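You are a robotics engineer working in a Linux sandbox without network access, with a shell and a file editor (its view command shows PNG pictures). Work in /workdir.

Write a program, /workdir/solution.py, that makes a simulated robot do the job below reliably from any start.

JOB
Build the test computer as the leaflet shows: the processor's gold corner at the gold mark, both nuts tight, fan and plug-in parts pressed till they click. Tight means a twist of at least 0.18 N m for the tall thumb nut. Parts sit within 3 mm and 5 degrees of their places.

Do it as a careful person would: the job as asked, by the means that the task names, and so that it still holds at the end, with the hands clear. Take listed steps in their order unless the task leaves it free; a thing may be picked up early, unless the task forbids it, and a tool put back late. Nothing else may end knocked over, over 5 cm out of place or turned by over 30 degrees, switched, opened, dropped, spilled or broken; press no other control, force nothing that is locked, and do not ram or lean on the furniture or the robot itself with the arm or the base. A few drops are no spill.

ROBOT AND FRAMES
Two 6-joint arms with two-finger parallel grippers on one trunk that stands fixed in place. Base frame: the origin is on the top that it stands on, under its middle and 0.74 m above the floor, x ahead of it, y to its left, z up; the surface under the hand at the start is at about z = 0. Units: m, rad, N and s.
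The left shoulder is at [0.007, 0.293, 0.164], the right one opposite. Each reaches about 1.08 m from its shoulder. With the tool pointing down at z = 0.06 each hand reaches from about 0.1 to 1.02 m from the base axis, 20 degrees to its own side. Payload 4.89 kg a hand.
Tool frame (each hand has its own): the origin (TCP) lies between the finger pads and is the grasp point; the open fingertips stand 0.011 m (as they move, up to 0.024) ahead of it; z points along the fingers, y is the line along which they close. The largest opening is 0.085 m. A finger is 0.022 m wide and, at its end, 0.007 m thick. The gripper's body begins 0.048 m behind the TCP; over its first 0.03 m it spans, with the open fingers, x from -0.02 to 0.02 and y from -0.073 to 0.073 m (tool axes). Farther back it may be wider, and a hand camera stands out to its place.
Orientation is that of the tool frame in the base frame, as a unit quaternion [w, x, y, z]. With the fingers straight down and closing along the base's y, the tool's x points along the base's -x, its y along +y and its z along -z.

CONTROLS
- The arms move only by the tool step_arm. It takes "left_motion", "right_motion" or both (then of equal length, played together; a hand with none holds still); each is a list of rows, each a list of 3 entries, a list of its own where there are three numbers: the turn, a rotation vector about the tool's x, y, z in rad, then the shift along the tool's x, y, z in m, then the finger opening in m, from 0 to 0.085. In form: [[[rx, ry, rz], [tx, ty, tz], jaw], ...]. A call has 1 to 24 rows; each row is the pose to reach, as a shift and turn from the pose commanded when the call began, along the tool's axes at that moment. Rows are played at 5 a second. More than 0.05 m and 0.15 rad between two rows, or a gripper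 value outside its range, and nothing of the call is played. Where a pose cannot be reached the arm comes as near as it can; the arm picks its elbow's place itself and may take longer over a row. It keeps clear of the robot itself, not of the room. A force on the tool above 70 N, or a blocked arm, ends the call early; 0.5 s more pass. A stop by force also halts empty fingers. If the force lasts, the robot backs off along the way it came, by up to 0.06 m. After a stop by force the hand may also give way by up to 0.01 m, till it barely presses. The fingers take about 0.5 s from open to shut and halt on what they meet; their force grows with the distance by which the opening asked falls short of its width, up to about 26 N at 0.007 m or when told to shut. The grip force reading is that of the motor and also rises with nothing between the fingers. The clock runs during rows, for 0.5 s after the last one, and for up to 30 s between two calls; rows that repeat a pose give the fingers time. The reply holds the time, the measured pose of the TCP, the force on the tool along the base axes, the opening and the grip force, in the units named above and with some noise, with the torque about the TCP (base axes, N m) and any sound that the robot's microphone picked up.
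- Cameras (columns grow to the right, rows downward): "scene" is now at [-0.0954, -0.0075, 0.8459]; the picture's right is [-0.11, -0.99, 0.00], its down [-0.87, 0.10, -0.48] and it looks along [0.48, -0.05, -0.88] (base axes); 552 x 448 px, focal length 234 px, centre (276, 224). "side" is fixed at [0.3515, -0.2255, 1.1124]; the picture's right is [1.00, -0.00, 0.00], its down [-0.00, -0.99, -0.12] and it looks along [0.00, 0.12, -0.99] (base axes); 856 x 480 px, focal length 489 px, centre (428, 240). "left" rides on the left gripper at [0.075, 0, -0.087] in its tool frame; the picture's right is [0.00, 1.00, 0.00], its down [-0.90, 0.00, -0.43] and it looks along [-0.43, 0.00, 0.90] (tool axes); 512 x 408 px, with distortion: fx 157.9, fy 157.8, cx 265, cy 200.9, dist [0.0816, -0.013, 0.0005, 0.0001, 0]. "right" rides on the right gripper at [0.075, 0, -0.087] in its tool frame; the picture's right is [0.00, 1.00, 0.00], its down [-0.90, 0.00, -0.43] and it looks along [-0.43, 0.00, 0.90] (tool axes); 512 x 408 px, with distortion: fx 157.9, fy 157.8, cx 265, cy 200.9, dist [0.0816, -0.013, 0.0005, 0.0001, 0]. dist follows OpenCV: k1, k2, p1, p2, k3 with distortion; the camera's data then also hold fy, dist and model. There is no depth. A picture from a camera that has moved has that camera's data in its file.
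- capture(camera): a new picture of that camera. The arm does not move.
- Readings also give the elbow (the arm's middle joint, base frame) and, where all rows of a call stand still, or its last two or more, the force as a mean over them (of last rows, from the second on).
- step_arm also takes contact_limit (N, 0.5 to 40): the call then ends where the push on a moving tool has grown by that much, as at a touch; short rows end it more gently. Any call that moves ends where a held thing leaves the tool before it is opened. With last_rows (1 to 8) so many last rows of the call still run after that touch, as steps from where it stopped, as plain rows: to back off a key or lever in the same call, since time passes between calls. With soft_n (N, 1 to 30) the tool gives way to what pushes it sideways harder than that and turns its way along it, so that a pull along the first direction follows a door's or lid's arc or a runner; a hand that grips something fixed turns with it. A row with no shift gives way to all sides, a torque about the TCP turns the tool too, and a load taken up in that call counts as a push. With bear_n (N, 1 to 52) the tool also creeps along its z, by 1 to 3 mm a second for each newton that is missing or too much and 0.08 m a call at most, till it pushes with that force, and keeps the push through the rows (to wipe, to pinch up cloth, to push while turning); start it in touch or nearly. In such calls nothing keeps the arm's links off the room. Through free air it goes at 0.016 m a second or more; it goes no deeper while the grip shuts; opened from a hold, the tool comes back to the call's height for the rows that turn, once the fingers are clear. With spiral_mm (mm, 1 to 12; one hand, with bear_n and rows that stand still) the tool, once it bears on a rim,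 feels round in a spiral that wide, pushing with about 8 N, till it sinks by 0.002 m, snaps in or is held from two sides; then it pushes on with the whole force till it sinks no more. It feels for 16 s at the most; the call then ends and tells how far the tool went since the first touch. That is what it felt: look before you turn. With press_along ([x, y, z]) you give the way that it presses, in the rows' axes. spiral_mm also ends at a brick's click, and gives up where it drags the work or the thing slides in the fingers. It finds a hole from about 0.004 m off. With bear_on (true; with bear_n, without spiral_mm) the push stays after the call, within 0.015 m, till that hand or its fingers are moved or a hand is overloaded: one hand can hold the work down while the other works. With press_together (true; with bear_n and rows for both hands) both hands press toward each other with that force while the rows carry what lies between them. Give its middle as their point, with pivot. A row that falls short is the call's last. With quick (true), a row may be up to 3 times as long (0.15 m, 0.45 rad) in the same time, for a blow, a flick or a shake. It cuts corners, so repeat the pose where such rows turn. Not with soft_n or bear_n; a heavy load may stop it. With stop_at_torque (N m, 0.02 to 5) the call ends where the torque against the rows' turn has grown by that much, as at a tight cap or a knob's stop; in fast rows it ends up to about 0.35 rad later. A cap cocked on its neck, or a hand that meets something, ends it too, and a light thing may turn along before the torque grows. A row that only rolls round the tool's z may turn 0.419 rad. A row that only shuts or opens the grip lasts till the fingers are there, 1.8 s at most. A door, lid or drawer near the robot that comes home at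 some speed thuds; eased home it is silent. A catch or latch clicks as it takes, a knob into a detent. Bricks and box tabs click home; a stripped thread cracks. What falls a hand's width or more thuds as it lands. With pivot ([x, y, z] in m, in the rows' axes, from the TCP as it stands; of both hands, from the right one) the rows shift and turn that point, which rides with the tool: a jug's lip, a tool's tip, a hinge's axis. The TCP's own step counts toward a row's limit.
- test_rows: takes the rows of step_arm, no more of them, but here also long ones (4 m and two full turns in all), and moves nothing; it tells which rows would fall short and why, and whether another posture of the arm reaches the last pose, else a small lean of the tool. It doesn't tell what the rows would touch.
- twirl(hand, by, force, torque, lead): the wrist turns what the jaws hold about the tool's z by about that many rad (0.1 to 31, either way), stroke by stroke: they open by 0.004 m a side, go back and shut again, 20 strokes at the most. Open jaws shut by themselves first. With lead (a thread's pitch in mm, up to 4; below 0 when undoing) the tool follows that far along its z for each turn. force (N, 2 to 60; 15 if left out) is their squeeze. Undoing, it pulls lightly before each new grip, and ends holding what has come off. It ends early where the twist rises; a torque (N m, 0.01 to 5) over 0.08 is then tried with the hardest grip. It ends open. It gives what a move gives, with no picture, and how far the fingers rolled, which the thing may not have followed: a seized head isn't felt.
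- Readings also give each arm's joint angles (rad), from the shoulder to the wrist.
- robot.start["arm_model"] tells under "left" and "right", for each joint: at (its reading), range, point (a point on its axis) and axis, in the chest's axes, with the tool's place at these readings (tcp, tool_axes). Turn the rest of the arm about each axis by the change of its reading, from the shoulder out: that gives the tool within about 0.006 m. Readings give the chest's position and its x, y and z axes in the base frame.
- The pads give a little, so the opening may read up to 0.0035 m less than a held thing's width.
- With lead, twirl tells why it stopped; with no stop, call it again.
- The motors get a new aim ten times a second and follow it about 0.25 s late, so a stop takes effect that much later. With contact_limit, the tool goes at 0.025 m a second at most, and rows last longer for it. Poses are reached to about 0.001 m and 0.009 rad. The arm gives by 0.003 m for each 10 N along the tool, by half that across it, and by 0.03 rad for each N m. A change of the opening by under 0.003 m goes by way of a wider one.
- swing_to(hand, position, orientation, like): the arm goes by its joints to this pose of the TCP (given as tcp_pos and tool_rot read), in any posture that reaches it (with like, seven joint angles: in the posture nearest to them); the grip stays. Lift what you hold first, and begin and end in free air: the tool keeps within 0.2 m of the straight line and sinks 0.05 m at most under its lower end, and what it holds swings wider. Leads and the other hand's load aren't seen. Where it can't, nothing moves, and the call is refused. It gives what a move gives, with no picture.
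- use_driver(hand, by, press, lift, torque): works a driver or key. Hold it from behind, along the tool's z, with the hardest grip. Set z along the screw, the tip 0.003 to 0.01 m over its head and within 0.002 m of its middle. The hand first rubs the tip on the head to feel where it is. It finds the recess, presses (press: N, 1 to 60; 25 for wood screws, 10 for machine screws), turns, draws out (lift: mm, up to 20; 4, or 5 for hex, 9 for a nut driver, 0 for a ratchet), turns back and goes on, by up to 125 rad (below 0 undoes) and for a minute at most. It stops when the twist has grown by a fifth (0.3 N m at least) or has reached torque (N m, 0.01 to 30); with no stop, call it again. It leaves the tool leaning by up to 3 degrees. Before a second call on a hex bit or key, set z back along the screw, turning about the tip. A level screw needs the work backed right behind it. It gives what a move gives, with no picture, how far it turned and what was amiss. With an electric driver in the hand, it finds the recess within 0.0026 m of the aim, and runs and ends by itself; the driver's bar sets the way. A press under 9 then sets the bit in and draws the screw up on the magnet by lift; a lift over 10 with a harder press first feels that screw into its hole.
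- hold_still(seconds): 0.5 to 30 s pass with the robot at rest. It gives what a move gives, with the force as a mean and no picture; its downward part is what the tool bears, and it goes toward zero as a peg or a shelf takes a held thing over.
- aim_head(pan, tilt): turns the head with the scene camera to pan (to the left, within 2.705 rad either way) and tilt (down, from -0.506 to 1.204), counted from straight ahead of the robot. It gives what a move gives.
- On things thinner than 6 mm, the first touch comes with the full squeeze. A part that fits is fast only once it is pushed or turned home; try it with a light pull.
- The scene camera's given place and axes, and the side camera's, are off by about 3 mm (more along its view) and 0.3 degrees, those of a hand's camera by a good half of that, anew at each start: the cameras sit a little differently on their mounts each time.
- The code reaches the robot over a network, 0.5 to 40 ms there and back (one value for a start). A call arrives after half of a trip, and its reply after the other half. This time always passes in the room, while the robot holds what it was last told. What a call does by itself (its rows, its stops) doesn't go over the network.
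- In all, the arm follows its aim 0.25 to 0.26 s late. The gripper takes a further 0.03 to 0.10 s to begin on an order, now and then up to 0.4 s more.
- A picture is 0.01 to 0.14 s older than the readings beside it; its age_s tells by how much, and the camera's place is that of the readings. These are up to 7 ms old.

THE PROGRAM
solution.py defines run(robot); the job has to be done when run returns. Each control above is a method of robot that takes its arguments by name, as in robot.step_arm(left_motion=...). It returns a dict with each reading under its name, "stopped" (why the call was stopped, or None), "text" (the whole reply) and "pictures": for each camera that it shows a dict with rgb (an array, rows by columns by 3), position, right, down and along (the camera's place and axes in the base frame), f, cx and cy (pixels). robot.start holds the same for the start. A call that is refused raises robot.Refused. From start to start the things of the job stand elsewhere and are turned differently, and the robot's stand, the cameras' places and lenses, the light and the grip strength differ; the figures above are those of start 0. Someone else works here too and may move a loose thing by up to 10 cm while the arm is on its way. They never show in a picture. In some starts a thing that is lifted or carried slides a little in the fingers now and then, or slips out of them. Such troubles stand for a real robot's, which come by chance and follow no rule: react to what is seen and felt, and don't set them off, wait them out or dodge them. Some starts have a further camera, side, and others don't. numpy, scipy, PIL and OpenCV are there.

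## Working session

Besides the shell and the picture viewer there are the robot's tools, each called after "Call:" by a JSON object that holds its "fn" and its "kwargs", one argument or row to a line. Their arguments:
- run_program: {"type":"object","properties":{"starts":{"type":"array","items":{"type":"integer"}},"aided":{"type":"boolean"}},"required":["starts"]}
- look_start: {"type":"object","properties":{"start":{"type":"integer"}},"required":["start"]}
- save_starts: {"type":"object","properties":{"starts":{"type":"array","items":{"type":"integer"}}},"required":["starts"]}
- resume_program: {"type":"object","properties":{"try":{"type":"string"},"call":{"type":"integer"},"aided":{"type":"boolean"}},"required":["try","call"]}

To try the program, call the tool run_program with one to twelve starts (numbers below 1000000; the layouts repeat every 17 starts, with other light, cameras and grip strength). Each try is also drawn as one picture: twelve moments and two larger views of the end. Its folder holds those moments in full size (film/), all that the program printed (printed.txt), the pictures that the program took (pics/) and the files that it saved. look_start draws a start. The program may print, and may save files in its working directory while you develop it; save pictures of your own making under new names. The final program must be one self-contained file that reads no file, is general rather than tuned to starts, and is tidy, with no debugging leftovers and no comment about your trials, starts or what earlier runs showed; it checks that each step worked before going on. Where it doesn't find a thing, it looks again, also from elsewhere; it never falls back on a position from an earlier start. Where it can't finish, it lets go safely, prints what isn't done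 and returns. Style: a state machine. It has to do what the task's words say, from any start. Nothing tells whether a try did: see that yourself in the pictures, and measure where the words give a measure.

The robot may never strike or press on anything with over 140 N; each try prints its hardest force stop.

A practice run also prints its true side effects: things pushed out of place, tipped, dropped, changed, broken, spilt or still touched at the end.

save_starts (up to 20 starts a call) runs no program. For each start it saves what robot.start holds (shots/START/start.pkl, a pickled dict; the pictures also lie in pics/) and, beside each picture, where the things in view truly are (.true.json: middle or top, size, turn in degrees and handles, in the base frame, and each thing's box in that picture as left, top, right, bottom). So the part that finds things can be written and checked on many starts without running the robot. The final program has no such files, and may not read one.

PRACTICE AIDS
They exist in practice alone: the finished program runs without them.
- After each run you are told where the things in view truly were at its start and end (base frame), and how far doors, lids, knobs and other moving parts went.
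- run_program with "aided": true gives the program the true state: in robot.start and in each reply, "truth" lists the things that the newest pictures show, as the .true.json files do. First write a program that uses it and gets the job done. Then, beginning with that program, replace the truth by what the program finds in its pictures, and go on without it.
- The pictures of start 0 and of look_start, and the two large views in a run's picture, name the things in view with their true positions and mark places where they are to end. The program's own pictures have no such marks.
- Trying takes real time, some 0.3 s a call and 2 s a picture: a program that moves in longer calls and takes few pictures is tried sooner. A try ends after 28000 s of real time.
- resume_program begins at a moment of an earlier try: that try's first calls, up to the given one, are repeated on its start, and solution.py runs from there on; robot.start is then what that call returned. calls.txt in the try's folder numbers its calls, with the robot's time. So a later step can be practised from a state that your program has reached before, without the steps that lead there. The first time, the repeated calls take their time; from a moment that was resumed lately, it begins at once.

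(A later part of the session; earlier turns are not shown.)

```bash
cd /workdir && cat src/a_geometry.py src/b_shape.py src/c_view.py
```

```text
import functools
import itertools

import cv2
import numpy as np
from scipy import ndimage
from scipy.spatial.transform import Rotation

# ----------------------------------------------------------------------------
# Poses and solids
# ----------------------------------------------------------------------------

X, Y, Z = np.eye(3)
SAME = np.eye(4)


def frame(rot=None, at=(0, 0, 0)):
    pose = np.eye(4)
    if rot is not None:
        pose[:3, :3] = rot
    pose[:3, 3] = at
    return pose


def shift(x, y, z):
    return frame(None, (x, y, z))


def turn(axis, degrees):
    return frame(cv2.Rodrigues(np.radians(degrees) * np.asarray(axis, float))[0])


def twist(six):
    """The pose for a shift (mm) and a rotation vector (degrees)."""
    return frame(cv2.Rodrigues(np.radians(six[3:6]))[0], six[:3])


def untwist(pose):
    return np.r_[pose[:3, 3], Rotation.from_matrix(pose[:3, :3]).as_rotvec(degrees=True)]


def inverse(pose):
    return frame(pose[:3, :3].T, -pose[:3, :3].T @ pose[:3, 3])


def carry(pose, points):
    return np.asarray(points, float) @ pose[:3, :3].T + pose[:3, 3]


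def raised(pose, height):
    return shift(0, 0, height) @ pose


def nudged(pose, six):
    """The pose shifted, and turned about its own origin, along the base axes."""
    step = twist(np.asarray(six, float))
    return frame(step[:3, :3] @ pose[:3, :3], pose[:3, 3] + step[:3, 3])


def difference(pose, other):
    """The six numbers by which other must be nudged to become pose."""
    return untwist(frame(pose[:3, :3] @ other[:3, :3].T, pose[:3, 3] - other[:3, 3]))


def apart(pose, other):
    """Distance (mm) and angle (degrees) between two poses."""
    six = difference(pose, other)
    return norm(six[:3]), norm(six[3:])


def norm(vectors):
    return np.linalg.norm(vectors, axis=-1)


def unit(vectors):
    vectors = np.asarray(vectors, float)
    return vectors / np.maximum(norm(vectors), 1e-9)[..., None]


def axes_from(z_axis, y_hint):
    x_axis = unit(np.cross(y_hint, z_axis))
    return np.column_stack([x_axis, np.cross(unit(z_axis), x_axis), unit(z_axis)])


def spread(low, high, step):
    """Evenly spaced cell middles from low to high."""
    count = max(1, int(round((high - low) / step)))
    return low + (np.arange(count) + 0.5) * (high - low) / count


class Boxes:
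    """Oriented boxes, for clearance and line-of-sight tests."""

    def __init__(self, poses=(), halves=()):
        self.poses = np.asarray(poses, float).reshape(-1, 4, 4)
        self.halves = np.asarray(halves, float).reshape(-1, 3)

    def __add__(self, other):
        return Boxes(np.concatenate([self.poses, other.poses]), np.concatenate([self.halves, other.halves]))

    def __len__(self):
        return len(self.halves)

    def __getitem__(self, which):
        return Boxes(self.poses[which], self.halves[which])

    def at(self, pose):
        return Boxes(pose @ self.poses, self.halves)

    def grown(self, margin):
        return Boxes(self.poses, self.halves + margin)

    def bounds(self):
        reach = np.einsum("nij,nj->ni", abs(self.poses[:, :3, :3]), self.halves)
        return self.poses[:, :3, 3] - reach, self.poses[:, :3, 3] + reach

    def near(self, point, radius):
        return self[self.distances(np.array([point], float))[0] < radius]

    def local(self, points):
        return np.einsum("pni,nij->pnj", points[:, None] - self.poses[:, :3, 3], self.poses[:, :3, :3], optimize=True)

    def distances(self, points):
        """Signed distance of each point to each box."""
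        outside = abs(self.local(points)) - self.halves
        return norm(np.maximum(outside, 0)) + np.minimum(outside.max(-1), 0)

    def crossed(self, points, eye):
        """For each point and box: does the box cut the line from the point to the eye?"""
        start = self.local(points)
        way = self.local(np.array([eye])) - start
        way[abs(way) < 1e-9] = 1e-9
        first, second = (-self.halves - start) / way, (self.halves - start) / way
        enter, leave = np.minimum(first, second).max(-1), np.maximum(first, second).min(-1)
        return (enter < leave) & (leave > 0) & (enter < 1)

    def gap(self, other, far=30.0):
        """A lower bound of the clearance between two sets of boxes; negative where they overlap."""
        (low, high), (other_low, other_high) = self.bounds(), other.bounds()
        rough = np.maximum(low[:, None] - other_high, other_low - high[:, None]).max(-1, initial=-1e9)
        mine, theirs = np.nonzero(rough < far)
        if not len(mine):
            return far
        one, two = self.poses[mine, :3, :3].transpose(0, 2, 1), other.poses[theirs, :3, :3].transpose(0, 2, 1)
        skew = np.cross(one[:, :, None], two[:, None]).reshape(-1, 9, 3)
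        axes = np.concatenate([one, two, np.where(norm(skew)[..., None] > 1e-3, unit(skew), Z)], 1)
        between = self.poses[mine, :3, 3] - other.poses[theirs, :3, 3]
        gaps = (abs(axes @ between[..., None]) - abs(axes @ one.transpose(0, 2, 1)) @ self.halves[mine, :, None]
                - abs(axes @ two.transpose(0, 2, 1)) @ other.halves[theirs, :, None])
        return min(far, np.maximum(gaps.max((1, 2)), rough[mine, theirs]).min())


def block(xs, ys, zs):
    """One box between the given limits."""
    limits = np.array([xs, ys, zs], float)
    return Boxes(frame(None, limits.mean(1)), abs(limits[:, 1] - limits[:, 0]) / 2)


def beam(start, end, half_x, half_y, extra=0.0, y_hint=None):
    """One box from start to end, longer by extra at both ends."""
    start, end = np.asarray(start, float), np.asarray(end, float)
    if y_hint is None:
        y_hint = np.eye(3)[np.argmin(abs(end - start))]
    return Boxes(frame(axes_from(end - start, y_hint), (start + end) / 2), (half_x, half_y, norm(end - start) / 2 + extra))


def rod(start, end, radius):
    """Boxes that fill a cylinder."""
    one = beam(start, end, radius * 0.97, radius * 0.42)
    return Boxes([one.poses[0] @ turn(Z, angle) for angle in (0, 45, 90, 135)], [one.halves[0]] * 4)


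def total(many):
    return sum(many, Boxes())


class Shape:
    """The model of a thing: solids, with points along their edges and on their coloured faces."""

    def __init__(self, step=2.0, face_step=4.0):
        self.step, self.face_step = step, face_step
        self.boxes = Boxes()
        self.edges = np.zeros((0, 15))  # point, tangent, two face normals, round side?, solid, weight
        self.faces = np.zeros((0, 9))   # point, normal, area, colour, solid

    def _edge(self, start, end, one, two, weight, rounded=False):
        start, end = np.asarray(start, float), np.asarray(end, float)
        if weight:
            length = norm(end - start)
            points = start + spread(0, 1, self.step / length)[:, None] * (end - start)
            rest = np.r_[unit(end - start), one, two, rounded, len(self.boxes) - 1, weight * length / len(points)]
            self.edges = np.vstack([self.edges, np.c_[points, np.tile(rest, (len(points), 1))]])

    def _face(self, points, normals, area, colour):
        if colour is not None:
            rest = np.tile([area / len(points), colour, len(self.boxes) - 1], (len(points), 1))
            self.faces = np.vstack([self.faces, np.c_[points, np.broadcast_to(normals, points.shape), rest]])

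    def box(self, xs, ys, zs, colour=None, weight=1.0):
        self.boxes += block(xs, ys, zs)
        middle, half = self.boxes.poses[-1, :3, 3], self.boxes.halves[-1]
        for k in range(3):
            along, one, two = np.eye(3)[[k, k - 1, k - 2]]
            for a, b in itertools.product((-1, 1), repeat=2):
                base = middle + half * (a * one + b * two)
                self._edge(base - half * along, base + half * along, a * one, b * two, weight)
            grid = np.array([a * one + b * two for a in spread(-half[k - 1], half[k - 1], self.face_step)
                             for b in spread(-half[k - 2], half[k - 2], self.face_step)])
            for side in (-1, 1):
                self._face(middle + side * half * along + grid, side * along, 4 * half[k - 1] * half[k - 2], colour)
        return self

    def cylinder(self, x, y, radius, zs, colour=None, weight=1.0):
        self.boxes += block((x - 0.9 * radius, x + 0.9 * radius), (y - 0.9 * radius, y + 0.9 * radius), zs)
        angles = spread(0, 2 * np.pi, 2 * np.pi / (32 if radius > 4 else 16))
        outward = np.c_[np.cos(angles), np.sin(angles), 0 * angles]
        for one, two in zip(outward, np.roll(outward, 1, 0)):
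            foot = (x, y, 0) + radius * unit(one + two)
            self._edge(foot + zs[0] * Z, foot + zs[1] * Z, one, two, weight, rounded=True)
        angles = spread(0, 2 * np.pi, min(self.face_step / radius, 1.0))
        outward = np.c_[np.cos(angles), np.sin(angles), 0 * angles]
        heights = spread(*zs, self.face_step)
        self._face(np.vstack([(x, y, z) + radius * outward for z in heights]), np.tile(outward, (len(heights), 1)),
                   2 * np.pi * radius * (zs[1] - zs[0]), colour)
        for z, side in zip(zs, (-1, 1)):
            self.ring(x, y, z, radius, side, weight, rim=True)
            self.disc(x, y, z, radius, side, colour)
        return self

    def ring(self, x, y, z, radius, side=1, weight=1.0, rim=False):
        """A circle on a face that looks along side * z."""
        for angle in spread(0, 2 * np.pi, min(self.step / radius, 0.6)):
            outward = np.array([np.cos(angle), np.sin(angle), 0])
            point, half = (x, y, z) + radius * outward, np.cross(Z, outward) * min(self.step, 0.6 * radius) / 2
            self._edge(point - half, point + half, side * Z, outward if rim else side * Z, weight)
        return self

    def disc(self, x, y, z, radius, side, colour):
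        """A round patch of colour, which covers what was there."""
        if colour is not None:
            self.faces = self.faces[(norm(self.faces[:, :2] - (x, y)) > radius) | (abs(self.faces[:, 2] - z) > 0.01)
                                    | (self.faces[:, 5] * side < 0.9)]
            count = max(1, int(np.pi * (radius / self.face_step) ** 2))
            angles, radii = 2.4 * np.arange(count), radius * np.sqrt((np.arange(count) + 0.3) / (count + 0.5))
            self._face(np.c_[x + radii * np.cos(angles), y + radii * np.sin(angles), np.full(count, z)],
                       side * Z, np.pi * radius ** 2, colour)
        return self

    def outline(self, xs, ys, z, weight=1.0):
        """A rectangle drawn on a face that looks up."""
        corners = [(xs[0], ys[0], z), (xs[1], ys[0], z), (xs[1], ys[1], z), (xs[0], ys[1], z)]
        for start, end in zip(corners, corners[1:] + corners[:1]):
            self._edge(start, end, Z, Z, weight)
        return self

    def _unhidden(self, points, solids, eye):
        crossed = self.boxes.crossed(points + 0.05 * unit(eye - points), eye)
        return ~(crossed & (np.arange(len(self.boxes)) != solids[:, None])).any(1)

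    def edges_from(self, eye):
        """The edge points that can be seen from eye (in the shape's frame)."""
        sight = unit(eye - self.edges[:, :3])
        one, two = (sight * self.edges[:, 6:9]).sum(1), (sight * self.edges[:, 9:12]).sum(1)
        edges = self.edges[np.where(self.edges[:, 12] > 0, one * two < 0, np.maximum(one, two) > 0.03)]
        return edges[self._unhidden(edges[:, :3], edges[:, 13], eye)]

    def faces_from(self, eye):
        """The face points that can be seen from eye, with the area that they show."""
        facing = (unit(eye - self.faces[:, :3]) * self.faces[:, 3:6]).sum(1)
        faces = self.faces[facing > 0.05]
        faces[:, 6] *= facing[facing > 0.05]
        return faces[self._unhidden(faces[:, :3], faces[:, 8], eye)]


# ----------------------------------------------------------------------------
# The hand
# ----------------------------------------------------------------------------

WIDE = 85.0
DOWN = turn(Y, 180)
MOUNT = shift(75, 0, -87) @ turn(Y, -25.52) @ turn(Z, 90)
PALM = (block((-12, 12), (-22, 22), (-70, -48)) + block((-19, 19), (-40, 40), (-100, -66))
        + rod((0, 0, -150), (0, 0, -97), 39) + block((-59, -33), (-18, 18), (-119, -83)))
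CAMERA_BODY = (block((-21, 21), (-16, 16), (-26, 3)).at(MOUNT) + beam((30, 0, -135), (80, 0, -105), 7, 8, y_hint=Y))


def tip_depth(opening):
    """How far the fingertips stand ahead of the TCP."""
    return np.sqrt(57.5 ** 2 - (37 - (WIDE - opening) / 2) ** 2) - 33


def fingers(opening):
    """The pads and their backs."""
    tip, half = tip_depth(opening), opening / 2
    one = block((-11, 11), (half, half + 7.5), (tip - 38, tip)) + block((-8, 8), (half + 7, half + 13), (tip - 40, tip - 7))
    return one + one.at(turn(Z, 180))


def knuckles(opening):
    tip, half = tip_depth(opening), opening / 2
    swing = np.arcsin(37 / 57.5) - np.arcsin((37 - (WIDE - opening) / 2) / 57.5)
    elbow = np.array([0, 30.6 + 31.8 * np.cos(swing - 0.13), -83.5 + 31.8 * np.sin(swing - 0.13)])
    inner, outer = np.array([0, half + 7.7, tip - 44.5]), np.array([0, half + 25.7, tip - 51])
    one = (beam((0, 13.2, -77.5), inner, 6, 17.5, -3, X) + beam(elbow, outer, 6, 13.5, 5, X)
           + beam(inner, outer, 7.5, 10, 6, X) + beam((0, 30.6, -83.5), elbow, 7, 13.5, 6, X))
    return one + one.at(turn(Z, 180))


@functools.lru_cache(maxsize=200)
def hand_boxes(opening):
    return fingers(opening) + knuckles(opening) + PALM + CAMERA_BODY


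# ----------------------------------------------------------------------------
# Pictures
# ----------------------------------------------------------------------------

class View:
    """A picture together with the place it was taken from."""

    def __init__(self, picture, hand, tool, arms):
        self.rgb = picture["rgb"].astype(np.float32)
        self.focal = np.array([picture["f"], picture["fy"]])
        self.centre = np.array([picture["cx"], picture["cy"]])
        self.dist = np.asarray(picture["dist"], float)
        self.hand, self.tool = hand, tool
        # The fingers may stand behind a thing as well as before it; the rest of the robot just hides what it covers.
        self.fingers = fingers(hand.opening).grown(1.0).at(tool) + hand_boxes(round(hand.other.opening)).at(hand.other.tool)
        self.free = np.zeros(self.rgb.shape[:2], np.uint8)
        self.free[3:-3, 3:-3] = 1
        self.mask((knuckles(hand.opening) + PALM[:6]).grown(1.0).at(tool) + arms)

    @property
    def pose(self):
        return self.tool @ self.hand.mount

    def mask(self, boxes):
        cube = np.array([p for p in itertools.product(np.linspace(-1, 1, 7), repeat=3) if max(map(abs, p)) == 1])
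        for pose, half in zip(boxes.poses, boxes.halves):
            local = carry(inverse(self.pose) @ pose, cube * half)
            local = local[norm(local[:, :2]) < 2.3 * local[:, 2]]
            if len(local) > 2:
                cv2.fillConvexPoly(self.free, cv2.convexHull(self.pixels(local).round().astype(np.int32)), 0)

    @property
    def eye(self):
        return self.pose[:3, 3]

    def pixels(self, local):
        """Pixels of points given in the camera's frame."""
        flat = local[..., :2] / np.maximum(local[..., 2:], 1e-3)
        x, y = flat[..., 0], flat[..., 1]
        k1, k2, p1, p2, _ = self.dist
        square = np.minimum(x * x + y * y, 4.5)
        scale = 1 + square * (k1 + k2 * square)
        bent = np.stack([x * scale + p2 * square, y * scale + p1 * square], -1)
        bent += 2 * flat * np.clip(p2 * x + p1 * y, -0.01, 0.01)[..., None]
        return np.clip(bent * self.focal + self.centre, -5000, 5000)

    def project(self, points):
        return self.pixels(carry(inverse(self.pose), points))

    def rays(self, pixels):
        matrix = np.array([[self.focal[0], 0, self.centre[0]], [0, self.focal[1], self.centre[1]], [0, 0, 1]])
        flat = cv2.undistortPointsIter(np.asarray(pixels, float).reshape(-1, 1, 2), matrix, self.dist, None, None,
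                                       (cv2.TERM_CRITERIA_COUNT, 25, 0)).reshape(-1, 2)
        return np.c_[flat, np.ones(len(flat))] @ self.pose[:3, :3].T

    def sample(self, image, pixels, how=cv2.INTER_LINEAR):
        flat = pixels.reshape(-1, 2).astype(np.float32)
        padded = np.vstack([flat, np.zeros((1024 - len(flat) % 1024, 2), np.float32)]).reshape(-1, 1024, 2)
        values = cv2.remap(image, padded, None, how)
        return values.reshape((-1,) + image.shape[2:])[:len(flat)].reshape(pixels.shape[:-1] + image.shape[2:])

    def sees(self, points, screens=None):
        """Which points lie in the picture with nothing known in front of them."""
        seen = self.sample(self.free, self.project(points), cv2.INTER_NEAREST) > 0
        screens = self.fingers if screens is None else self.fingers + screens
        if len(screens) and seen.any():
            front = points[seen] + 0.5 * unit(self.eye - points[seen])
            seen[seen] = ~screens.crossed(front, self.eye).any(1)
        return seen

    def edge_offsets(self, pixels, normals, reach):
        """Along each normal: how far off the likeliest edge lies (pixels), and how clear it is (0 to 1)."""
        steps = np.arange(-np.ceil(reach) - 1, np.ceil(reach) + 1.1, 0.5)
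        line = pixels[:, None] + steps[:, None] * normals[:, None]
        sideways = normals[:, None, ::-1] * (0.8, -0.8)
        profile = sum(self.sample(self.rgb, line + k * sideways, cv2.INTER_CUBIC) for k in (-1, 0, 1)) / 3
        slope = norm(profile[:, 2:] - profile[:, :-2])
        before, middle, after = slope[:, :-2], slope[:, 1:-1], slope[:, 2:]
        contrast = middle / (profile[:, 2:-2].mean(-1) + 40)
        clarity = np.where((middle >= before) & (middle > after), contrast ** 2 / (contrast ** 2 + 0.1 ** 2), 0)
        places = steps[2:-2] + 0.25 * (after - before) / np.maximum(2 * middle - before - after, 1e-6)
        best = np.argmax(clarity * np.exp(-0.5 * (np.clip(places / reach, -9, 9)) ** 2), 1)
        rows = np.arange(len(best))
        return np.clip(places[rows, best], -reach - 1, reach + 1), clarity[rows, best]


def match_edges(view, shape, pose, reach, screens=None):
    """Pair the visible edge points of a shape with edges in the picture."""
    edges = shape.edges_from(carry(inverse(pose), view.eye))
    edges = edges[view.sees(carry(pose, edges[:, :3]), screens)]
    pixels = view.project(carry(pose, edges[:, :3]))
    along = view.project(carry(pose, edges[:, :3] + edges[:, 3:6])) - pixels
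    normals = unit(along)[:, ::-1] * (1, -1)
    offsets, clarity = view.edge_offsets(pixels, normals, reach)
    return edges[:, :3], pixels + offsets[:, None] * normals, normals, edges[:, 14] * norm(along), clarity, offsets


def adjust(sightings, local_pose, start, slack, reaches, screens=None, extra=None):
    """Find the numbers for which the shapes' edges lie on the pictures' edges.

    sightings: pairs of a view and a shape; local_pose(numbers, view, shape): the shape in the camera's frame;
    slack: how far each number is expected to lie from zero; extra(numbers): further residuals.
    Returns the numbers, the share of the edges that agree, and the numbers' standard deviations.
    """
    numbers, slack = np.array(start, float), np.asarray(slack, float)
    for reach in reaches:
        matches = [(view, shape, match_edges(view, shape, view.pose @ local_pose(numbers, view, shape), reach, screens))
                   for view, shape in sightings]
        length, clarity = (np.concatenate([match[k] for _, _, match in matches]) for k in (3, 4))

        def misfit(values):
            return np.concatenate([((view.pixels(carry(local_pose(values, view, shape), points)) - found) * normals).sum(1)
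                                   for view, shape, (points, found, normals, *_) in matches])

        def prior(values):
            return np.r_[values / slack, extra(values) if extra else []]

        steps = numbers + 0.02 * np.eye(len(numbers))
        errors, priors = misfit(numbers), prior(numbers)
        slopes = np.array([misfit(step) - errors for step in steps]).T / 0.02
        prior_slopes = np.array([prior(step) - priors for step in steps]).T / 0.02
        change = np.zeros(len(numbers))
        for width in (reach, 0.5 * reach, 0.35 * reach, 0.35 * reach):
            weights = length * clarity / (1 + ((errors + slopes @ change) / width) ** 2) ** 2
            normal = slopes.T @ (slopes * weights[:, None]) + prior_slopes.T @ prior_slopes
            change = -np.linalg.solve(normal, slopes.T @ (errors * weights) + prior_slopes.T @ priors)
        numbers += change
    agreement = (length * clarity * np.exp(-0.5 * ((errors + slopes @ change) / 0.7) ** 2)).sum() / (length.sum() + 1e-6)
    return numbers, agreement, np.sqrt(np.diag(np.linalg.inv(normal)))


def fit(shape, pose, views, slack, reaches, screens=None, pivot=None):
    """The pose near the given one at which a shape's edges match the views, and how well they agree.

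    The slack is along the axes of the pivot; by default those are the base's axes at the shape's middle.
    """
    pivot = frame(None, carry(pose, shape.edges[:, :3].mean(0))) if pivot is None else pivot
    rest = inverse(pivot) @ pose
    seen_from = {view: inverse(view.pose) @ pivot for view in views}
    numbers, agreement, _ = adjust([(view, shape) for view in views], lambda six, view, _: seen_from[view] @ twist(six) @ rest,
                                   np.zeros(6), slack, reaches, screens)
    return pivot @ twist(numbers) @ rest, agreement
```

```bash
cd /workdir && cat src/d_models.py src/e_parts.py src/g_hand.py
```

```text
# ----------------------------------------------------------------------------
# The kit. Fixed things are given in the frame of the mainboard: its middle on the table, with the base's axes.
# ----------------------------------------------------------------------------

GREEN, RED, BLUE, COPPER, DARK, PALE, GOLD, GREY = range(8)
CORNERS = list(itertools.product((-1, 1), repeat=2))
MEMORY_ROWS = (-58, -78, -98, -118)
STUDS = ((35, 75), (35, -19))


def around(middle, size):
    return middle - size / 2, middle + size / 2


def socket(shape, x, y, outer, mouth, top, colour):
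    shape.box(around(x, outer[0]), around(y, outer[1]), (20, top), colour)
    shape.outline(around(x, mouth[0]), around(y, mouth[1]), top)


def mainboard_shape():
    shape = Shape(step=3.0, face_step=10.0).box((-85, 85), (-125, 125), (18, 20), GREEN, weight=0.3)
    for row, colour in zip(MEMORY_ROWS, (RED, BLUE, RED, BLUE)):
        socket(shape, 2, row, (132, 8.15), (128.6, 3.8), 27, colour)
        for end in (-67.8, 71.8):
            shape.box(around(end, 4.4), around(row, 5.9), (20, 33.7))
    socket(shape, -30, 45, (9, 48), (4.5, 43), 30, DARK)
    socket(shape, -71, 35, (25, 92), (21.4, 88.4), 29, None)
    socket(shape, 26.7, 115.8, (77.4, 19.4), (72, 14.1), 46, DARK)
    shape.box(around(-61, 14), around(-33, 16), (20, 29))
    for y in (-29, -37):
        shape.outline(around(-61, 4.7), around(y, 4.7), 29)
    shape.box(around(35, 36.6), around(28, 36.6), (20, 26), PALE)
    for i, j in CORNERS:
        shape.box(sorted((35 + 19.5 * i, 35 + 23.25 * i)), sorted((28 + 11.75 * j, 28 + 23.25 * j)), (20, 33.7), weight=0.5)
        shape.box(sorted((35 + 11.75 * i, 35 + 23.25 * i)), sorted((28 + 19.5 * j, 28 + 23.25 * j)), (20, 33.7), weight=0.5)
    for x, y in STUDS:
        shape.cylinder(x, y, 5.5, (20, 39)).cylinder(x, y, 2.9, (39, 55.5))
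    shape.box(around(-18, 22), around(-28, 22), (20, 21.6), DARK)
    shape.box(around(-55, 14), around(105, 14), (20, 21.6), DARK)
    return shape


def kit_shape():
    """The kitting board with its holders."""
    shape = Shape(step=4.0, face_step=20.0).box(around(45, 300), around(0, 760), (0, 8), GREY, weight=0.5)
    shape.box((-90, 90), (-130, 130), (8, 18), weight=0)
    for i, j in CORNERS:
        shape.box(sorted((91 * i, 97 * i)), sorted((105 * j, 137 * j)), (8, 22), weight=0)
        shape.box(sorted((65 * i, 97 * i)), sorted((131 * j, 137 * j)), (8, 22), weight=0)
    holders = [(10, 225, 39.5, 39.5, 17.6), (10, 340, 31.6, 31.6, 17.5), (-65, 330, 15.7, 23.6, 19), (120, 325, 84, 26.6, 28),
               (105, -215, 17, 96.5, 30), (140, -320, 24, 59, 12.3)] + [(-15, -190 - 40 * k, 145.5, 18, 22) for k in range(4)]
    for x, y, length, width, top in holders:
        shape.box(around(x, length), around(y, width), (8, top))
    for y in (190, 260):
        shape.box(around(-65, 26), around(y, 26), (8, 18), weight=0)
    for y in (190, 250):
        shape.cylinder(85, y, 2.8, (8, 26.6))
    return shape


LEAN = turn(Y, 27)


def leaflet_shape():
    """The leaflet, which leans back on a strut; the origin is the middle of its foot."""
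    shape = Shape(step=6.0, face_step=25.0).box((0, 2), around(0, 420), (0, 297), PALE)
    return shape


BENCH = (block((-378, 462), (-600, 600), (-50, 0)) + block((464, 600), (-900, 1500), (0, 1500))
         + block((-900, 600), (-750, -615), (0, 1500)) + block((-200, 462), (640, 1500), (0, 280)))
MAST = (rod((0, 0, 0), (0, 0, 60), 55) + block((-90, 78), (-28, 28), (60, 105)) + beam((-70, 0, 100), (-95, 0, 800), 25, 25))


def processor_shape():
    return (Shape(1.5).box(around(0, 37.5), around(0, 37.5), (0, 1.6), GREEN)
            .box(around(0, 30.5), around(0, 30.5), (1.6, 4.8), GREY))


def copper_shape():
    return Shape().box(around(0, 37.4), around(0, 37.4), (0, 8), COPPER)


def cooler_shape():
    shape = Shape(2.5, 5.0).box(around(0, 50), around(0, 50), (0, 30), GREY)
    for side in (-1, 1):
        shape.box(around(0, 22), sorted((25 * side, 57 * side)), (0, 4.8), PALE).ring(0, 47 * side, 4.8, 3.8)
    for i, j in CORNERS:
        shape.cylinder(20 * i, 20 * j, 1.5, (30, 37), weight=0.5)
    return shape


def nut_shape():
    shape = Shape(1.5, 3.0).cylinder(0, 0, 12.7, (28, 38), PALE).cylinder(0, 0, 6, (0, 28), GREY)
    return shape.ring(0, 0, 38, 3.5).disc(0, 0, 38, 3.5, 1, DARK)


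def fan_shape():
    shape = Shape(2.0, 5.0).box(around(0, 50), around(0, 50), (0, 15), DARK)
    return shape.ring(0, 0, 15, 8).disc(0, 0, 15, 8, 1, PALE)


def memory_shape(colour):
    return (Shape(3.0, 6.0).box(around(0, 127), around(0, 6), (8, 34), colour)
            .box(around(0, 133), around(0, 1.4), (0, 33), GREEN, weight=0.5))


def card_shape():
    shape = Shape(2.0, 5.0).box(around(0, 1.6), around(0, 80), (8, 53), GREEN)
    shape.box(around(0, 1.6), around(0, 41), (0, 8), GOLD)
    return shape.box((-14.8, -0.8), (22, 40), (35, 50), PALE)


def buzzer_shape():
    shape = Shape(1.2, 3.0).cylinder(0, 0, 8.3, (8, 23), DARK)
    return shape.cylinder(0, 4, 0.9, (0, 8)).cylinder(0, -4, 0.9, (0, 8))


def battery_shape():
    return Shape(2.5, 5.0).box(around(0, 18), around(0, 85), (0, 21), BLUE)


def disk_shape():
    return Shape(3.0, 8.0).box(around(0, 70), around(0, 12), (0, 100), GREY)


# ----------------------------------------------------------------------------
# The parts, and the ways to hold them
# ----------------------------------------------------------------------------

def flat_holds(xs, ys, zs, across="xy"):
    """Places to pinch a box; the jaws close along each hold's y."""
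    whole = block(xs, ys, zs)
    ways = {"x": turn(Z, 90), "y": SAME, "z": turn(X, 90)}
    return total(Boxes(whole.poses @ ways[axis], abs(whole.halves @ ways[axis][:3, :3])) for axis in across)


def round_holds(radius, zs):
    return total(block((-1, 1), (-radius, radius), zs).at(turn(Z, angle)) for angle in range(0, 180, 15))


class Grip:
    """The tool's pose in the part's frame, the width and middle of what it pinches, and a cost for weak or lopsided holds."""

    def __init__(self, pose, width, core, cost):
        self.pose, self.width, self.core, self.cost = pose, width, core, cost


def grips_on(pose, half, middle):
    section = np.array([(x, 0, z) for x in spread(-half[0], half[0], 1) for z in spread(-half[2], half[2], 1)])
    width = round(2 * half[1], 1)
    for square, slant in itertools.product((0, 90, 180, 270), (0, -20, 20, 45)):
        facing = pose @ turn(Y, square + slant)
        points = carry(turn(Y, -square - slant), section)
        side = points[:, 0].max()
        offsets = list(np.linspace(10 - side, side - 10, 1 + 2 * min(3, int((side - 10) / 5)))) if side > 15 else [0]
        for offset in offsets + ([-side - 5, side + 5] if 4 < side < 15 else []):
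            strip = points[abs(points[:, 0] - offset) < 11]
            entry = strip[:, 2].min() - 0.5
            for depth in (2.5, 4, 6, 8.5, 12, 17, 24):
                touched = strip[strip[:, 2] < entry + depth]
                breadth, _, bite = np.ptp(touched, axis=0) + 1
                if depth < bite + 4.5:
                    lever = carry(inverse(facing), middle) - touched.mean(0)
                    cost = (0.12 * abs(slant) + 0.12 * abs(lever[0]) + 0.04 * abs(lever[2]) + 20 / depth + 4 / bite
                            + 15 / np.hypot(breadth, bite) + 0.15 * (depth - bite))
                    tool = facing @ shift(offset, 0, entry + depth - tip_depth(width))
                    yield from (Grip(tool @ turn(Z, flip), width, pose[:3, 3], cost) for flip in (0, 180))


class Design:
    """A kind of part.

    holds: where it may be pinched; turns: under how many turns about its upright it is the same;
    rests: how it may lie, the likeliest first; lead: how far above its seat it begins to fit in.
    """

    def __init__(self, shape, holds, turns, rests, lead):
        self.shape, self.holds, self.rests, self.lead = shape, holds, rests, lead
        self.turns = [turn(Z, 360 * k / turns) for k in range(turns)]
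        low, high = shape.boxes.bounds()
        self.middle = (low.min(0) + high.max(0)) / 2
        self.size = high.max(0) - low.min(0)

    def grips(self):
        every = [grip for pose, half in zip(self.holds.poses, self.holds.halves) for grip in grips_on(pose, half, self.middle)]
        return sorted(every, key=lambda grip: grip.cost)


UPRIGHT, UPTURNED = SAME, turn(Y, 180)
PROCESSOR = Design(processor_shape(), flat_holds(around(0, 37.5), around(0, 37.5), (0, 1.6)), 1, [UPRIGHT, UPTURNED], 8)
COPPER_BLOCK = Design(copper_shape(), flat_holds(around(0, 37.4), around(0, 37.4), (0, 8)), 4, [UPRIGHT], 4)
COOLER = Design(cooler_shape(), flat_holds(around(0, 50), around(0, 50), (0, 30), "x"), 2, [UPRIGHT], 17)
NUT = Design(nut_shape(), round_holds(12.7, (28, 38)), 12, [UPRIGHT, turn(X, 77), UPTURNED], 12)
FAN = Design(fan_shape(), flat_holds(around(0, 50), around(0, 50), (0, 15)), 4, [UPRIGHT, UPTURNED], 7)
RED_MEMORY, BLUE_MEMORY = (Design(memory_shape(colour), flat_holds(around(0, 127), around(0, 6), (8, 34), "y")
                                  + flat_holds(around(0, 127), around(0, 4), (0, 34), "z"), 1,
                                  [UPRIGHT, turn(X, 90), turn(X, -90)], 13) for colour in (RED, BLUE))
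CARD = Design(card_shape(), flat_holds(around(0, 1.6), around(0, 80), (8, 53), "x")
              + flat_holds(around(0, 1.6), (25, 40), (8, 53), "z") + flat_holds(around(0, 1.6), (-40, -25), (8, 53), "z"),
              1, [turn(X, 9) @ turn(Y, -90), turn(Y, 90)], 9)
BUZZER = Design(buzzer_shape(), round_holds(8.3, (8, 23)), 2, [turn(Y, 90), UPTURNED], 8)
BATTERY = Design(battery_shape(), flat_holds(around(0, 18), around(0, 85), (0, 21), "xz"), 2, [UPRIGHT, turn(Y, 90)], 9)
DISK = Design(disk_shape(), flat_holds(around(0, 70), around(0, 12), (0, 100), "yx"), 1, [UPRIGHT, turn(X, 90), turn(X, -90)], 26)


class Part:
    """One part: its seat on the mainboard, its holder if it comes in one, and where it is now (None: not known)."""

    def __init__(self, name, design, seat, holder=None):
        self.name, self.design, self.seat = name, design, shift(*seat)
        self.holder = holder and shift(*holder)
        self.pose = None
        self.fitted = False

    @property
    def boxes(self):
        return self.design.shape.boxes.at(self.pose)

    @property
    def middle(self):
        return carry(self.pose, self.design.middle)


def parts_list():
    """The parts in the leaflet's order."""
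    memory = zip((RED_MEMORY, BLUE_MEMORY) * 2, MEMORY_ROWS, (-230, -190, -270, -310))
    return [Part("processor", PROCESSOR, (35, 28, 26), (-65, 190, 18)),
            Part("copper block", COPPER_BLOCK, (35, 28, 31), (-65, 260, 18)),
            Part("cooler", COOLER, (35, 28, 39)),
            *(Part(f"nut {k + 1}", NUT, (x, y, 44)) for k, (x, y) in enumerate(STUDS)),
            Part("fan", FAN, (35, 28, 69)),
            *(Part(f"memory module {k + 1}", design, (2, row, 21), (-15, y, 8)) for k, (design, row, y) in enumerate(memory)),
            Part("network card", CARD, (-30, 45, 22)),
            Part("buzzer", BUZZER, (-61, -33, 21)),
            Part("battery", BATTERY, (-71, 35, 20)),
            Part("disk drive", DISK, (26.7, 115.8, 20), (120, 325, 8))]


# ----------------------------------------------------------------------------
# The robot
# ----------------------------------------------------------------------------

class Arm:
    """The kinematics of one arm."""

    def __init__(self, model, chest):
        self.moving = [k for k, axis in enumerate(model["axis"]) if any(axis)]
        self.rest = np.array(model["at"])[self.moving]
        self.limits = np.array(model["range"])[self.moving]
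        self.points = carry(chest, 1000 * np.array(model["point"])[self.moving])
        self.axes = unit(np.array(model["axis"])[self.moving] @ chest[:3, :3].T)
        tool_axes = Rotation.from_matrix(np.array(model["tool_axes"]).T).as_matrix()
        self.tool = chest @ frame(tool_axes, 1000 * np.array(model["tcp"]))

        foot, shoulder, elbow, wrist, middle, flange = self.points
        across, along = unit(shoulder - foot), self.tool[:3, 2]
        hinge = flange - 100 * along
        # Foot, shoulder, upper arm, elbow, forearm and three wrist housings, each with the last joint that moves it.
        links = [(0, foot - 164 * Z, foot + 70 * Z, 62, across), (0, foot, shoulder + 65 * across, 58, Z),
                 (1, shoulder, elbow + 131 * across, 48, across), (2, elbow - 35 * across, elbow + 195 * across, 55, elbow - wrist),
                 (2, elbow, wrist, 40, across), (3, wrist - 55 * across, middle, 40, self.axes[4]),
                 (3, middle + 0.55 * (middle - hinge), hinge, 40, across), (4, hinge - 55 * along, flange, 40, self.axes[4])]
        self.link_joints = [link[0] for link in links]
        self.link_boxes = total(beam(start, end, half, half, y_hint=hint) for _, start, end, half, hint in links)

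    def motions(self, joints):
        """How the part of the arm beyond each joint has moved from the rest pose."""
        poses = [SAME]
        for angle, point, axis in zip(joints - self.rest, self.points, self.axes):
            rot = cv2.Rodrigues(angle * axis)[0]
            poses.append(poses[-1] @ frame(rot, point - rot @ point))
        return np.array(poses[1:])

    def forward(self, joints):
        return self.motions(joints)[-1] @ self.tool

    def links(self, joints):
        return self.link_boxes.at(self.motions(joints)[self.link_joints])

    def solve(self, goal, joints=None):
        """The joints for a pose, near the given ones or in the elbow-up posture; None if it is out of easy reach."""
        afresh = joints is None
        if afresh:
            x, y, _ = goal[:3, 3] - 240 * goal[:3, 2] - self.points[0]
            if np.hypot(x, y) < 150:
                return None
            joints = np.array([self.axes[0, 2] * np.arctan2(y, x) - np.arcsin(134 / np.hypot(x, y)), 0.2, 1.9, 2.1, 1.57, 0])
            joints[5] = (self.axes[5] @ self.tool[:3, 2]) * np.radians(untwist(inverse(self.forward(joints)) @ goal)[5])
        for _ in range(30):
            motions = self.motions(joints)
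            tool = motions[-1] @ self.tool
            error = np.r_[(goal[:3, 3] - tool[:3, 3]) / 300, cv2.Rodrigues(goal[:3, :3] @ tool[:3, :3].T)[0].ravel()]
            if norm(error) < 1e-3:
                if afresh:
                    joints[5] = (joints[5] + np.pi) % (2 * np.pi) - np.pi
                inside = (joints > self.limits[:, 0] + 0.08).all() and (joints < self.limits[:, 1] - 0.08).all()
                return joints if inside and joints[2] > 0.4 and 0.4 < joints[4] < np.pi - 0.4 else None
            axes = np.einsum("nij,nj->ni", motions[:, :3, :3], self.axes)
            points = np.einsum("nij,nj->ni", motions[:, :3, :3], self.points) + motions[:, :3, 3]
            slopes = np.c_[np.cross(axes, tool[:3, 3] - points) / 300, axes].T
            step = np.linalg.solve(slopes.T @ slopes + 1e-4 * np.eye(len(joints)), slopes.T @ error)
            joints = joints + step * min(1, 0.5 / abs(step).max())
        return None

    def swing(self, start, end):
        """Rows, as joints, that turn all joints evenly from start to end."""
        probes = [self.forward(start + (end - start) * share) for share in np.linspace(0, 1, 7)]
        distance, angle = np.max([apart(one, two) for one, two in zip(probes, probes[1:])], 0)
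        count = int(np.ceil(6 * max(distance / 46, angle / 8.2, 0.1)))
        return [start + (end - start) * k / count for k in range(1, count + 1)]


class Hand:
    """One arm with its gripper and camera."""

    def __init__(self, rig, side, start):
        self.rig, self.side = rig, side
        self.sign = 1 if side == "left" else -1
        chest = frame(np.array(start["chest axes"]).T, 1000 * np.array(start["chest position"]))
        self.arm = Arm(start["arm_model"][side], chest)
        self.read(start)
        self.aim, self.jaw = self.tool, min(self.opening, WIDE)
        self.mount = MOUNT
        self.camera_biases = []
        self.part = None      # what it holds,
        self.carried = None   # and that part's pose in the tool's frame

    def read(self, reply):
        w, x, y, z = reply[self.side + "_tool_rot"]
        self.tool = frame(Rotation.from_quat([x, y, z, w]).as_matrix(), 1000 * np.array(reply[self.side + "_tcp_pos"]))
        self.opening = 1000 * reply[self.side + "_opening"]
        self.force = np.array(reply.get(self.side + "_mean force", reply[self.side + "_force"]))
        self.torque = np.array(reply[self.side + "_torque"])
        self.joints = np.array(reply[self.side + "_joint angles"])[self.arm.moving]

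    @property
    def other(self):
        return self.rig.right if self is self.rig.left else self.rig.left

    def gripper(self, opening=None):
        """The gripper and its load, in the tool's frame."""
        boxes = hand_boxes(round(min(WIDE, self.opening if opening is None else opening), 1))
        return boxes + self.part.design.shape.boxes.at(self.carried) if self.part else boxes

    def body(self):
        return self.arm.links(self.joints) + self.gripper().at(self.tool)

    def rows(self, poses):
        steps = [untwist(inverse(self.aim) @ pose) for pose in poses]
        return [[np.radians(step[3:]).tolist(), (step[:3] / 1000).tolist(), self.jaw / 1000] for step in steps]

    def play(self, poses, **options):
        """Pass through the poses, one a row. Returns why the arm stopped, or None."""
        for first in range(0, len(poses), 24):
            some = poses[first:first + 24]
            reply = self.rig.call("step_arm", **{self.side + "_motion": self.rows(some)}, **options)
            self.aim = some[-1]
            if reply["stopped"]:
                self.aim = self.tool
                return reply["stopped"]
        return None

    def move(self, goal, step=45.0, wait=0, **options):
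        """Go straight to a pose."""
        return self.play(straight(self.aim, goal, step) + [goal] * wait, **options)

    def settle(self, goal):
        """Go to a nearby pose exactly: the joints stick a little, so creep up and make good what is missing."""
        self.move(goal, step=2.0, wait=1)
        for _ in range(3):
            error = difference(goal, self.tool)
            if norm(error[:3]) < 0.3 and norm(error[3:]) < 0.3:
                break
            self.move(nudged(self.aim, 0.7 * error), wait=1)

    def set_jaw(self, opening):
        self.jaw = float(np.clip(opening, 0, WIDE))
        self.play([self.aim] * 2)

    def look(self):
        picture = self.rig.robot.capture(camera=self.side)["pictures"][self.side]
        # The picture's own pose is the steadier reading, but has a constant offset from the tool's.
        stated = picture_pose(picture) @ inverse(MOUNT)
        self.camera_biases.append(difference(self.tool, stated))
        tool = nudged(stated, np.median(self.camera_biases, 0))
        return View(picture, self, tool, self.other.arm.links(self.other.joints) + self.arm.links(self.joints)[:4])


def picture_pose(picture):
    axes = np.column_stack([picture["right"], picture["down"], picture["along"]])
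    return frame(Rotation.from_matrix(axes).as_matrix(), 1000 * np.asarray(picture["position"]))


def straight(start, goal, step=45.0):
    """Rows along the straight line from start to goal."""
    six = difference(goal, start)
    count = int(max(1, np.ceil(norm(six[:3]) / step - 1e-6), np.ceil(norm(six[3:]) / 8.2)))
    return [nudged(start, six * k / count) for k in range(1, count + 1)]


class Rig:
    """The robot with its two hands."""

    def __init__(self, robot):
        self.robot = robot
        self.left, self.right = self.hands = [Hand(self, side, robot.start) for side in ("left", "right")]
        self.heard = []

    def call(self, control, **arguments):
        reply = getattr(self.robot, control)(**arguments)
        for hand in self.hands:
            hand.read(reply)
        return reply
```

```bash
cd /workdir && cat src/h_plan.py src/i_cell.py
```

```text
# ----------------------------------------------------------------------------
# What stands where, and the ways round it
# ----------------------------------------------------------------------------

MAINBOARD, KIT, LEAFLET = mainboard_shape(), kit_shape(), leaflet_shape()
LOOSE_LAYER = block((-200, 900), (-900, 900), (0, 50))


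class Trouble(Exception):
    """A step has not worked."""


class Bench:
    """What is known about the things on the bench."""

    def __init__(self):
        self.kit = self.board = self.leaflet = None
        self.parts = parts_list()

    def fixed(self):
        boxes = MAST
        if self.kit is not None:
            boxes += (BENCH + KIT.boxes).at(self.kit) + MAINBOARD.boxes.at(self.board)
        if self.leaflet is not None:
            boxes += (LEAFLET.boxes.at(LEAN) + block((70, 195), around(0, 420), (0, 120))).at(self.leaflet)
        return boxes

    def things(self, *without):
        """All that is known to stand about."""
        return self.fixed() + total(part.boxes for part in self.parts if part.pose is not None and part not in without)

    def seats(self, part):
        return [self.board @ part.seat @ spin for spin in part.design.turns]


def clearance(hand, joints, gripper, obstacles):
    """How near the arm, with the gripper's boxes, comes to the obstacles or to its own foot."""
    links = hand.arm.links(joints)
    gripper = gripper.at(hand.arm.forward(joints))
    return min((links[2:] + gripper).gap(obstacles), (links[6:] + gripper).gap(links[:3]) - 10)


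def route(hand, goal, things, opening=None):
    """Rows that take the hand up, across and down to a pose without touching anything, or None."""
    arm = hand.arm
    first, last = arm.solve(hand.aim, hand.joints), arm.solve(goal)
    if last is None:
        return None
    first = hand.joints if first is None else first
    gripper = hand.gripper() + (Boxes() if opening is None else hand.gripper(opening))
    near = things + hand.other.body()
    least = min(8.0, clearance(hand, first, gripper, near) - 1, clearance(hand, last, gripper, near) - 1)
    short = norm(goal[:3, 3] - hand.aim[:3, 3]) < 160
    for height in (0, 110, 150, 200, 260, 330):
        top, over = (raised(pose, max(0, height - pose[2, 3])) for pose in (hand.aim, goal))
        up, down = arm.solve(top, first), arm.solve(over, last)
        if up is None or down is None:
            continue
        across = arm.swing(up, down)
        far, margin = (near, least) if short and height == 0 else (near + LOOSE_LAYER, 14.0)
        if (all(clearance(hand, joints, gripper, far) > margin for joints in across[::-1])
                and all(clearance(hand, joints, gripper, near) > least for joints in arm.swing(first, up) + arm.swing(down, last))):
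            rise = straight(hand.aim, top, 35) + [top] if top[2, 3] > hand.aim[2, 3] + 1 else []
            sink = [over] + straight(over, goal, 35) if over[2, 3] > goal[2, 3] + 1 else []
            return rise + [arm.forward(joints) for joints in across[:-1]] + [over] + sink
    return None


def overhead(point, yaw, forward=0.0, sideways=0.0):
    """The tool pointing down, with its camera above the given point, or that far behind or beside it."""
    return shift(*point) @ turn(Z, yaw) @ shift(75 - forward, sideways, 0) @ DOWN


def viewpoints(hand, bench, point, top):
    """Two nearby poses from which the hand's camera sees a point well, from left and right."""
    things, gripper = bench.things(), hand.gripper(WIDE)
    screens = things[things.distances(np.array([point]))[0] > 12]
    best, best_cost = None, np.inf
    for yaw, lift, forward, offset in itertools.product(range(0, 360, 30), (45, 70, 100), (25, -15), (0, -45, 45)):
        cost = 0.5 * lift + 0.3 * abs(offset) + 0.15 * abs(forward - 25)
        poses = [overhead((*point[:2], top + lift), yaw, forward, offset + side) for side in (-60, 60)]
        cost += 0.06 * apart(poses[0], hand.aim)[1]
        if cost > best_cost or any(screens.crossed(np.array([point]), (pose @ hand.mount)[:3, 3]).any() for pose in poses):
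            continue
        if all(gripper.at(pose).gap(things) > 14 for pose in poses):
            joints = [hand.arm.solve(pose) for pose in poses]
            if all(one is not None and clearance(hand, one, gripper, things) > 14 for one in joints):
                if abs(joints[0][5] - joints[1][5]) < 1.5:
                    best, best_cost = poses, cost
    return best and sorted(best, key=lambda pose: apart(pose, hand.aim)[0])


class Reach:
    """A grip that a hand can take, or leave, on a part at a pose."""

    def __init__(self, hand, grip, pose, opening, cost):
        self.hand, self.grip, self.opening, self.cost = hand, grip, opening, cost
        self.pose, self.tool = pose, pose @ grip.pose


def swept(opening, width):
    """The room that the gripper needs to come in, shut and go."""
    return hand_boxes(opening) + hand_boxes(opening).at(shift(0, 0, -22)) + hand_boxes(width)[:4]


def fits_part(design, grip, opening):
    body = design.shape.boxes.at(inverse(grip.pose))
    rest = body[design.shape.boxes.distances(np.array([grip.core]))[0] > 0]
    return swept(opening, round(grip.width + 1.5, 1)).gap(rest) > 0.2 and hand_boxes(grip.width)[4:].gap(body) > 1.5


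def reach_for(hand, design, grip, pose, things, known):
    """The Reach for a grip, with the widest opening that there is room for; None if it can't be had."""
    tool = pose @ grip.pose
    slant = np.degrees(np.arccos(np.clip(-tool[2, 2], -1, 1)))
    if slant > 56:
        return None
    key = (id(grip), id(pose))
    if key not in known:
        near = things.near(tool[:3, 3], 220)
        options = []
        for spare in (16, 10, 6):
            opening = min(WIDE, grip.width + spare)
            room = swept(opening, grip.width).at(tool).gap(near, far=5.0)
            if room > 0.3 and fits_part(design, grip, opening):
                options.append((4 / (room + 0.7) + 12 / (opening - grip.width), opening))
        known[key] = min(options, default=None)
    if known[key] is None:
        return None
    cost, opening = known[key]
    joints = hand.arm.solve(tool)
    if joints is None or hand.arm.solve(raised(tool @ shift(0, 0, -30), 50), joints) is None:
        return None
    links = hand.arm.links(joints)
    if min(links[2:].gap(things), (links[6:] + hand_boxes(opening).at(tool)).gap(links[:3]) - 10) < 10:
        return None
    cost += 0.05 * slant + 0.004 * abs(tool[1, 3] - 250 * hand.sign) + 0.1 * abs(joints[5])
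    return Reach(hand, grip, pose, opening, cost)


def reaches(hands, design, grips, poses, things, wanted):
    """The cheapest ways to hold a part at one of the poses."""
    found, known = [], {}
    for grip in grips:
        if len(found) >= wanted and grip.cost > sorted(way.grip.cost + way.cost for way in found)[wanted - 1] - 1.5:
            break
        ways = (reach_for(hand, design, grip, pose, things, known) for hand in hands for pose in poses)
        found += [way for way in ways if way]
    return sorted(found, key=lambda way: way.grip.cost + way.cost)


def plan_direct(hands, bench, part):
    """The best pair of a Reach at the part and a Reach at its seat with one and the same grip, or None."""
    things, seats, known = bench.things(part), bench.seats(part), {}
    best, best_cost = None, np.inf
    for grip in part.design.grips:
        if grip.cost + 3 > best_cost:
            break
        if (seats[0] @ grip.pose)[2, 2] > -0.55:
            continue
        for hand in hands:
            pick = reach_for(hand, part.design, grip, part.pose, things, known)
            for seat in seats if pick and grip.cost + pick.cost + 1.5 < best_cost else []:
                put = reach_for(hand, part.design, grip, seat, things, known)
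                if put and grip.cost + pick.cost + put.cost < best_cost:
                    best, best_cost = (pick, put), grip.cost + pick.cost + put.cost
    return best, best_cost


def hands_clear(design, giver, taker, opening):
    """How much room the two grippers leave each other when both are on a part."""
    held = swept(min(WIDE, giver.width + 8), giver.width).at(giver.pose)
    return held.gap(swept(opening, taker.width).at(taker.pose), far=6.0)


def meeting(bench, giver, give, taker, take):
    """A pose in free air at which both hands can hold the part."""
    things = bench.things() + LOOSE_LAYER
    one, two = give.pose[:3, 2], take.pose[:3, 2]
    across = unit(one - two)
    down = unit(one + two) if norm(one + two) > 0.3 else give.pose[:3, 0]
    local = axes_from(-down, -giver.sign * across)
    centre = (give.pose[:3, 3] + take.pose[:3, 3]) / 2
    best, best_cost = None, np.inf
    for x, z, pitch, yaw in itertools.product((330, 400), (200, 260), (0, -25, 25, 180), (0, -25, 25)):
        pose = shift(x, 0, z) @ turn(Z, yaw) @ turn(Y, pitch) @ inverse(frame(local, centre))
        joints = [hand.arm.solve(pose @ grip.pose) for hand, grip in ((giver, give), (taker, take))]
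        if joints[0] is None or joints[1] is None:
            continue
        if any(hand.arm.solve(pose @ grip.pose @ shift(0, 0, -70), one) is None
               for hand, grip, one in zip((giver, taker), (give, take), joints)):
            continue
        cost = sum(abs(one[4] - np.pi / 2) + 0.3 * abs(one[3] - 2.1) for one in joints) + 0.002 * z
        if cost < best_cost and min(clearance(giver, joints[0], hand_boxes(WIDE), things + taker.arm.links(joints[1])),
                                    clearance(taker, joints[1], hand_boxes(WIDE), things + giver.arm.links(joints[0]))) > 15:
            best, best_cost = pose, cost
    return best


def plan_handover(picks, bench, part):
    """A Reach at the part, a Reach at its seat for the other hand, and a pose to pass it on; or None."""
    design, things = part.design, bench.things(part)
    upright = [grip for grip in design.grips if grip.pose[2, 2] < -0.99]
    hands = {pick.hand.other for pick in picks}
    puts = reaches(hands, design, upright, bench.seats(part), things, 150)
    pairs = sorted(((pick.grip.cost + pick.cost + put.grip.cost + put.cost, pick, put) for pick in picks for put in puts
                    if put.hand is not pick.hand and pick.grip.pose[:3, 2] @ put.grip.pose[:3, 2] < 0.4), key=lambda pair: pair[0])
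    usable, rooms = [], {}
    for cost, pick, put in pairs:
        if usable and cost > min(usable, key=lambda pair: pair[0])[0] + 1:
            break
        key = (id(pick.grip), id(put.grip))
        if key not in rooms:
            rooms[key] = hands_clear(design, pick.grip, put.grip, min(WIDE, put.grip.width + 10))
        if rooms[key] > 1.5:
            usable.append((cost + 8 / rooms[key], pick, put))
    for cost, pick, put in sorted(usable, key=lambda pair: pair[0])[:12]:
        pose = meeting(bench, pick.hand, pick.grip, put.hand, put.grip)
        if pose is not None:
            return (pick, put, pose), cost
    return None, np.inf


# ----------------------------------------------------------------------------
# Moving and looking
# ----------------------------------------------------------------------------

FLAT = np.array([1, 1, 0.01, 0.01, 0.01, 0.3])


class Cell:
    """The robot at its bench: it goes about safely and keeps its knowledge of the bench up to date."""

    def __init__(self, robot):
        self.rig, self.bench = Rig(robot), Bench()
        self.hands = self.rig.hands

    def go(self, hand, goal, opening=None):
        rows = route(hand, goal, self.bench.things(), opening)
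        if rows is None:
            raise Trouble(f"no free way for the {hand.side} hand")
        if opening is not None:
            hand.jaw = opening
        if hand.play(rows):
            raise Trouble(f"the {hand.side} hand was stopped on its way")

    def park(self, hand):
        home = shift(330, 330 * hand.sign, 260) @ DOWN
        if max(apart(hand.aim, home)) > 5:
            self.go(hand, home)

    def look_from(self, hand, poses):
        views = []
        for pose in poses:
            self.go(hand, pose, None if hand.part else WIDE)
            views.append(hand.look())
        return views

    def free(self, hand, pose):
        joints = hand.arm.solve(pose)
        return joints is not None and clearance(hand, joints, hand.gripper(WIDE), self.bench.things()) > 15

    def overview_poses(self, hand):
        """A zigzag over the hand's half of the bench, from the middle outward."""
        poses = []
        for k, y in enumerate(range(50, 500, 100)):
            ahead = 110 if (k + (hand.sign > 0)) % 2 else -50
            options = (overhead(carry(self.bench.kit, (x, y * hand.sign, 170)), yaw * hand.sign)
                       for yaw in (-90, 0) for x in (ahead, ahead + 40, ahead + 80, ahead - 40, ahead + 120))
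            poses += itertools.islice((pose for pose in options if self.free(hand, pose)), 1)
        return poses

    def board_poses(self, hand):
        """Views of the mainboard from three sides."""
        return [overhead(carry(self.bench.board, (x, y * hand.sign, 105)), yaw * hand.sign, 15)
                for x, y, yaw in ((0, -45, 80), (-20, 0, 0), (0, 45, -90))]

    def calibrate(self, views):
        """Find at once where the mainboard lies and how the cameras sit on the hands."""
        board, mounts = self.bench.board, {hand: hand.mount for hand in self.hands}

        def board_at(numbers):
            return board @ twist(numbers[:6])

        def mount_at(numbers, hand):
            return mounts[hand] @ twist(numbers[6:12] if hand.sign > 0 else numbers[12:])

        numbers, agreement, _ = adjust([(view, MAINBOARD) for view in views],
                                       lambda numbers, view, _: inverse(view.tool @ mount_at(numbers, view.hand)) @ board_at(numbers),
                                       np.zeros(18), np.r_[5 * FLAT, [2, 2, 2, 0.2, 0.2, 0.2] * 2], (4, 3, 2, 1.5, 1.2, 1.2))
        self.bench.board = board_at(numbers)
        for hand in self.hands:
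            hand.mount = mount_at(numbers, hand)
        return agreement
```

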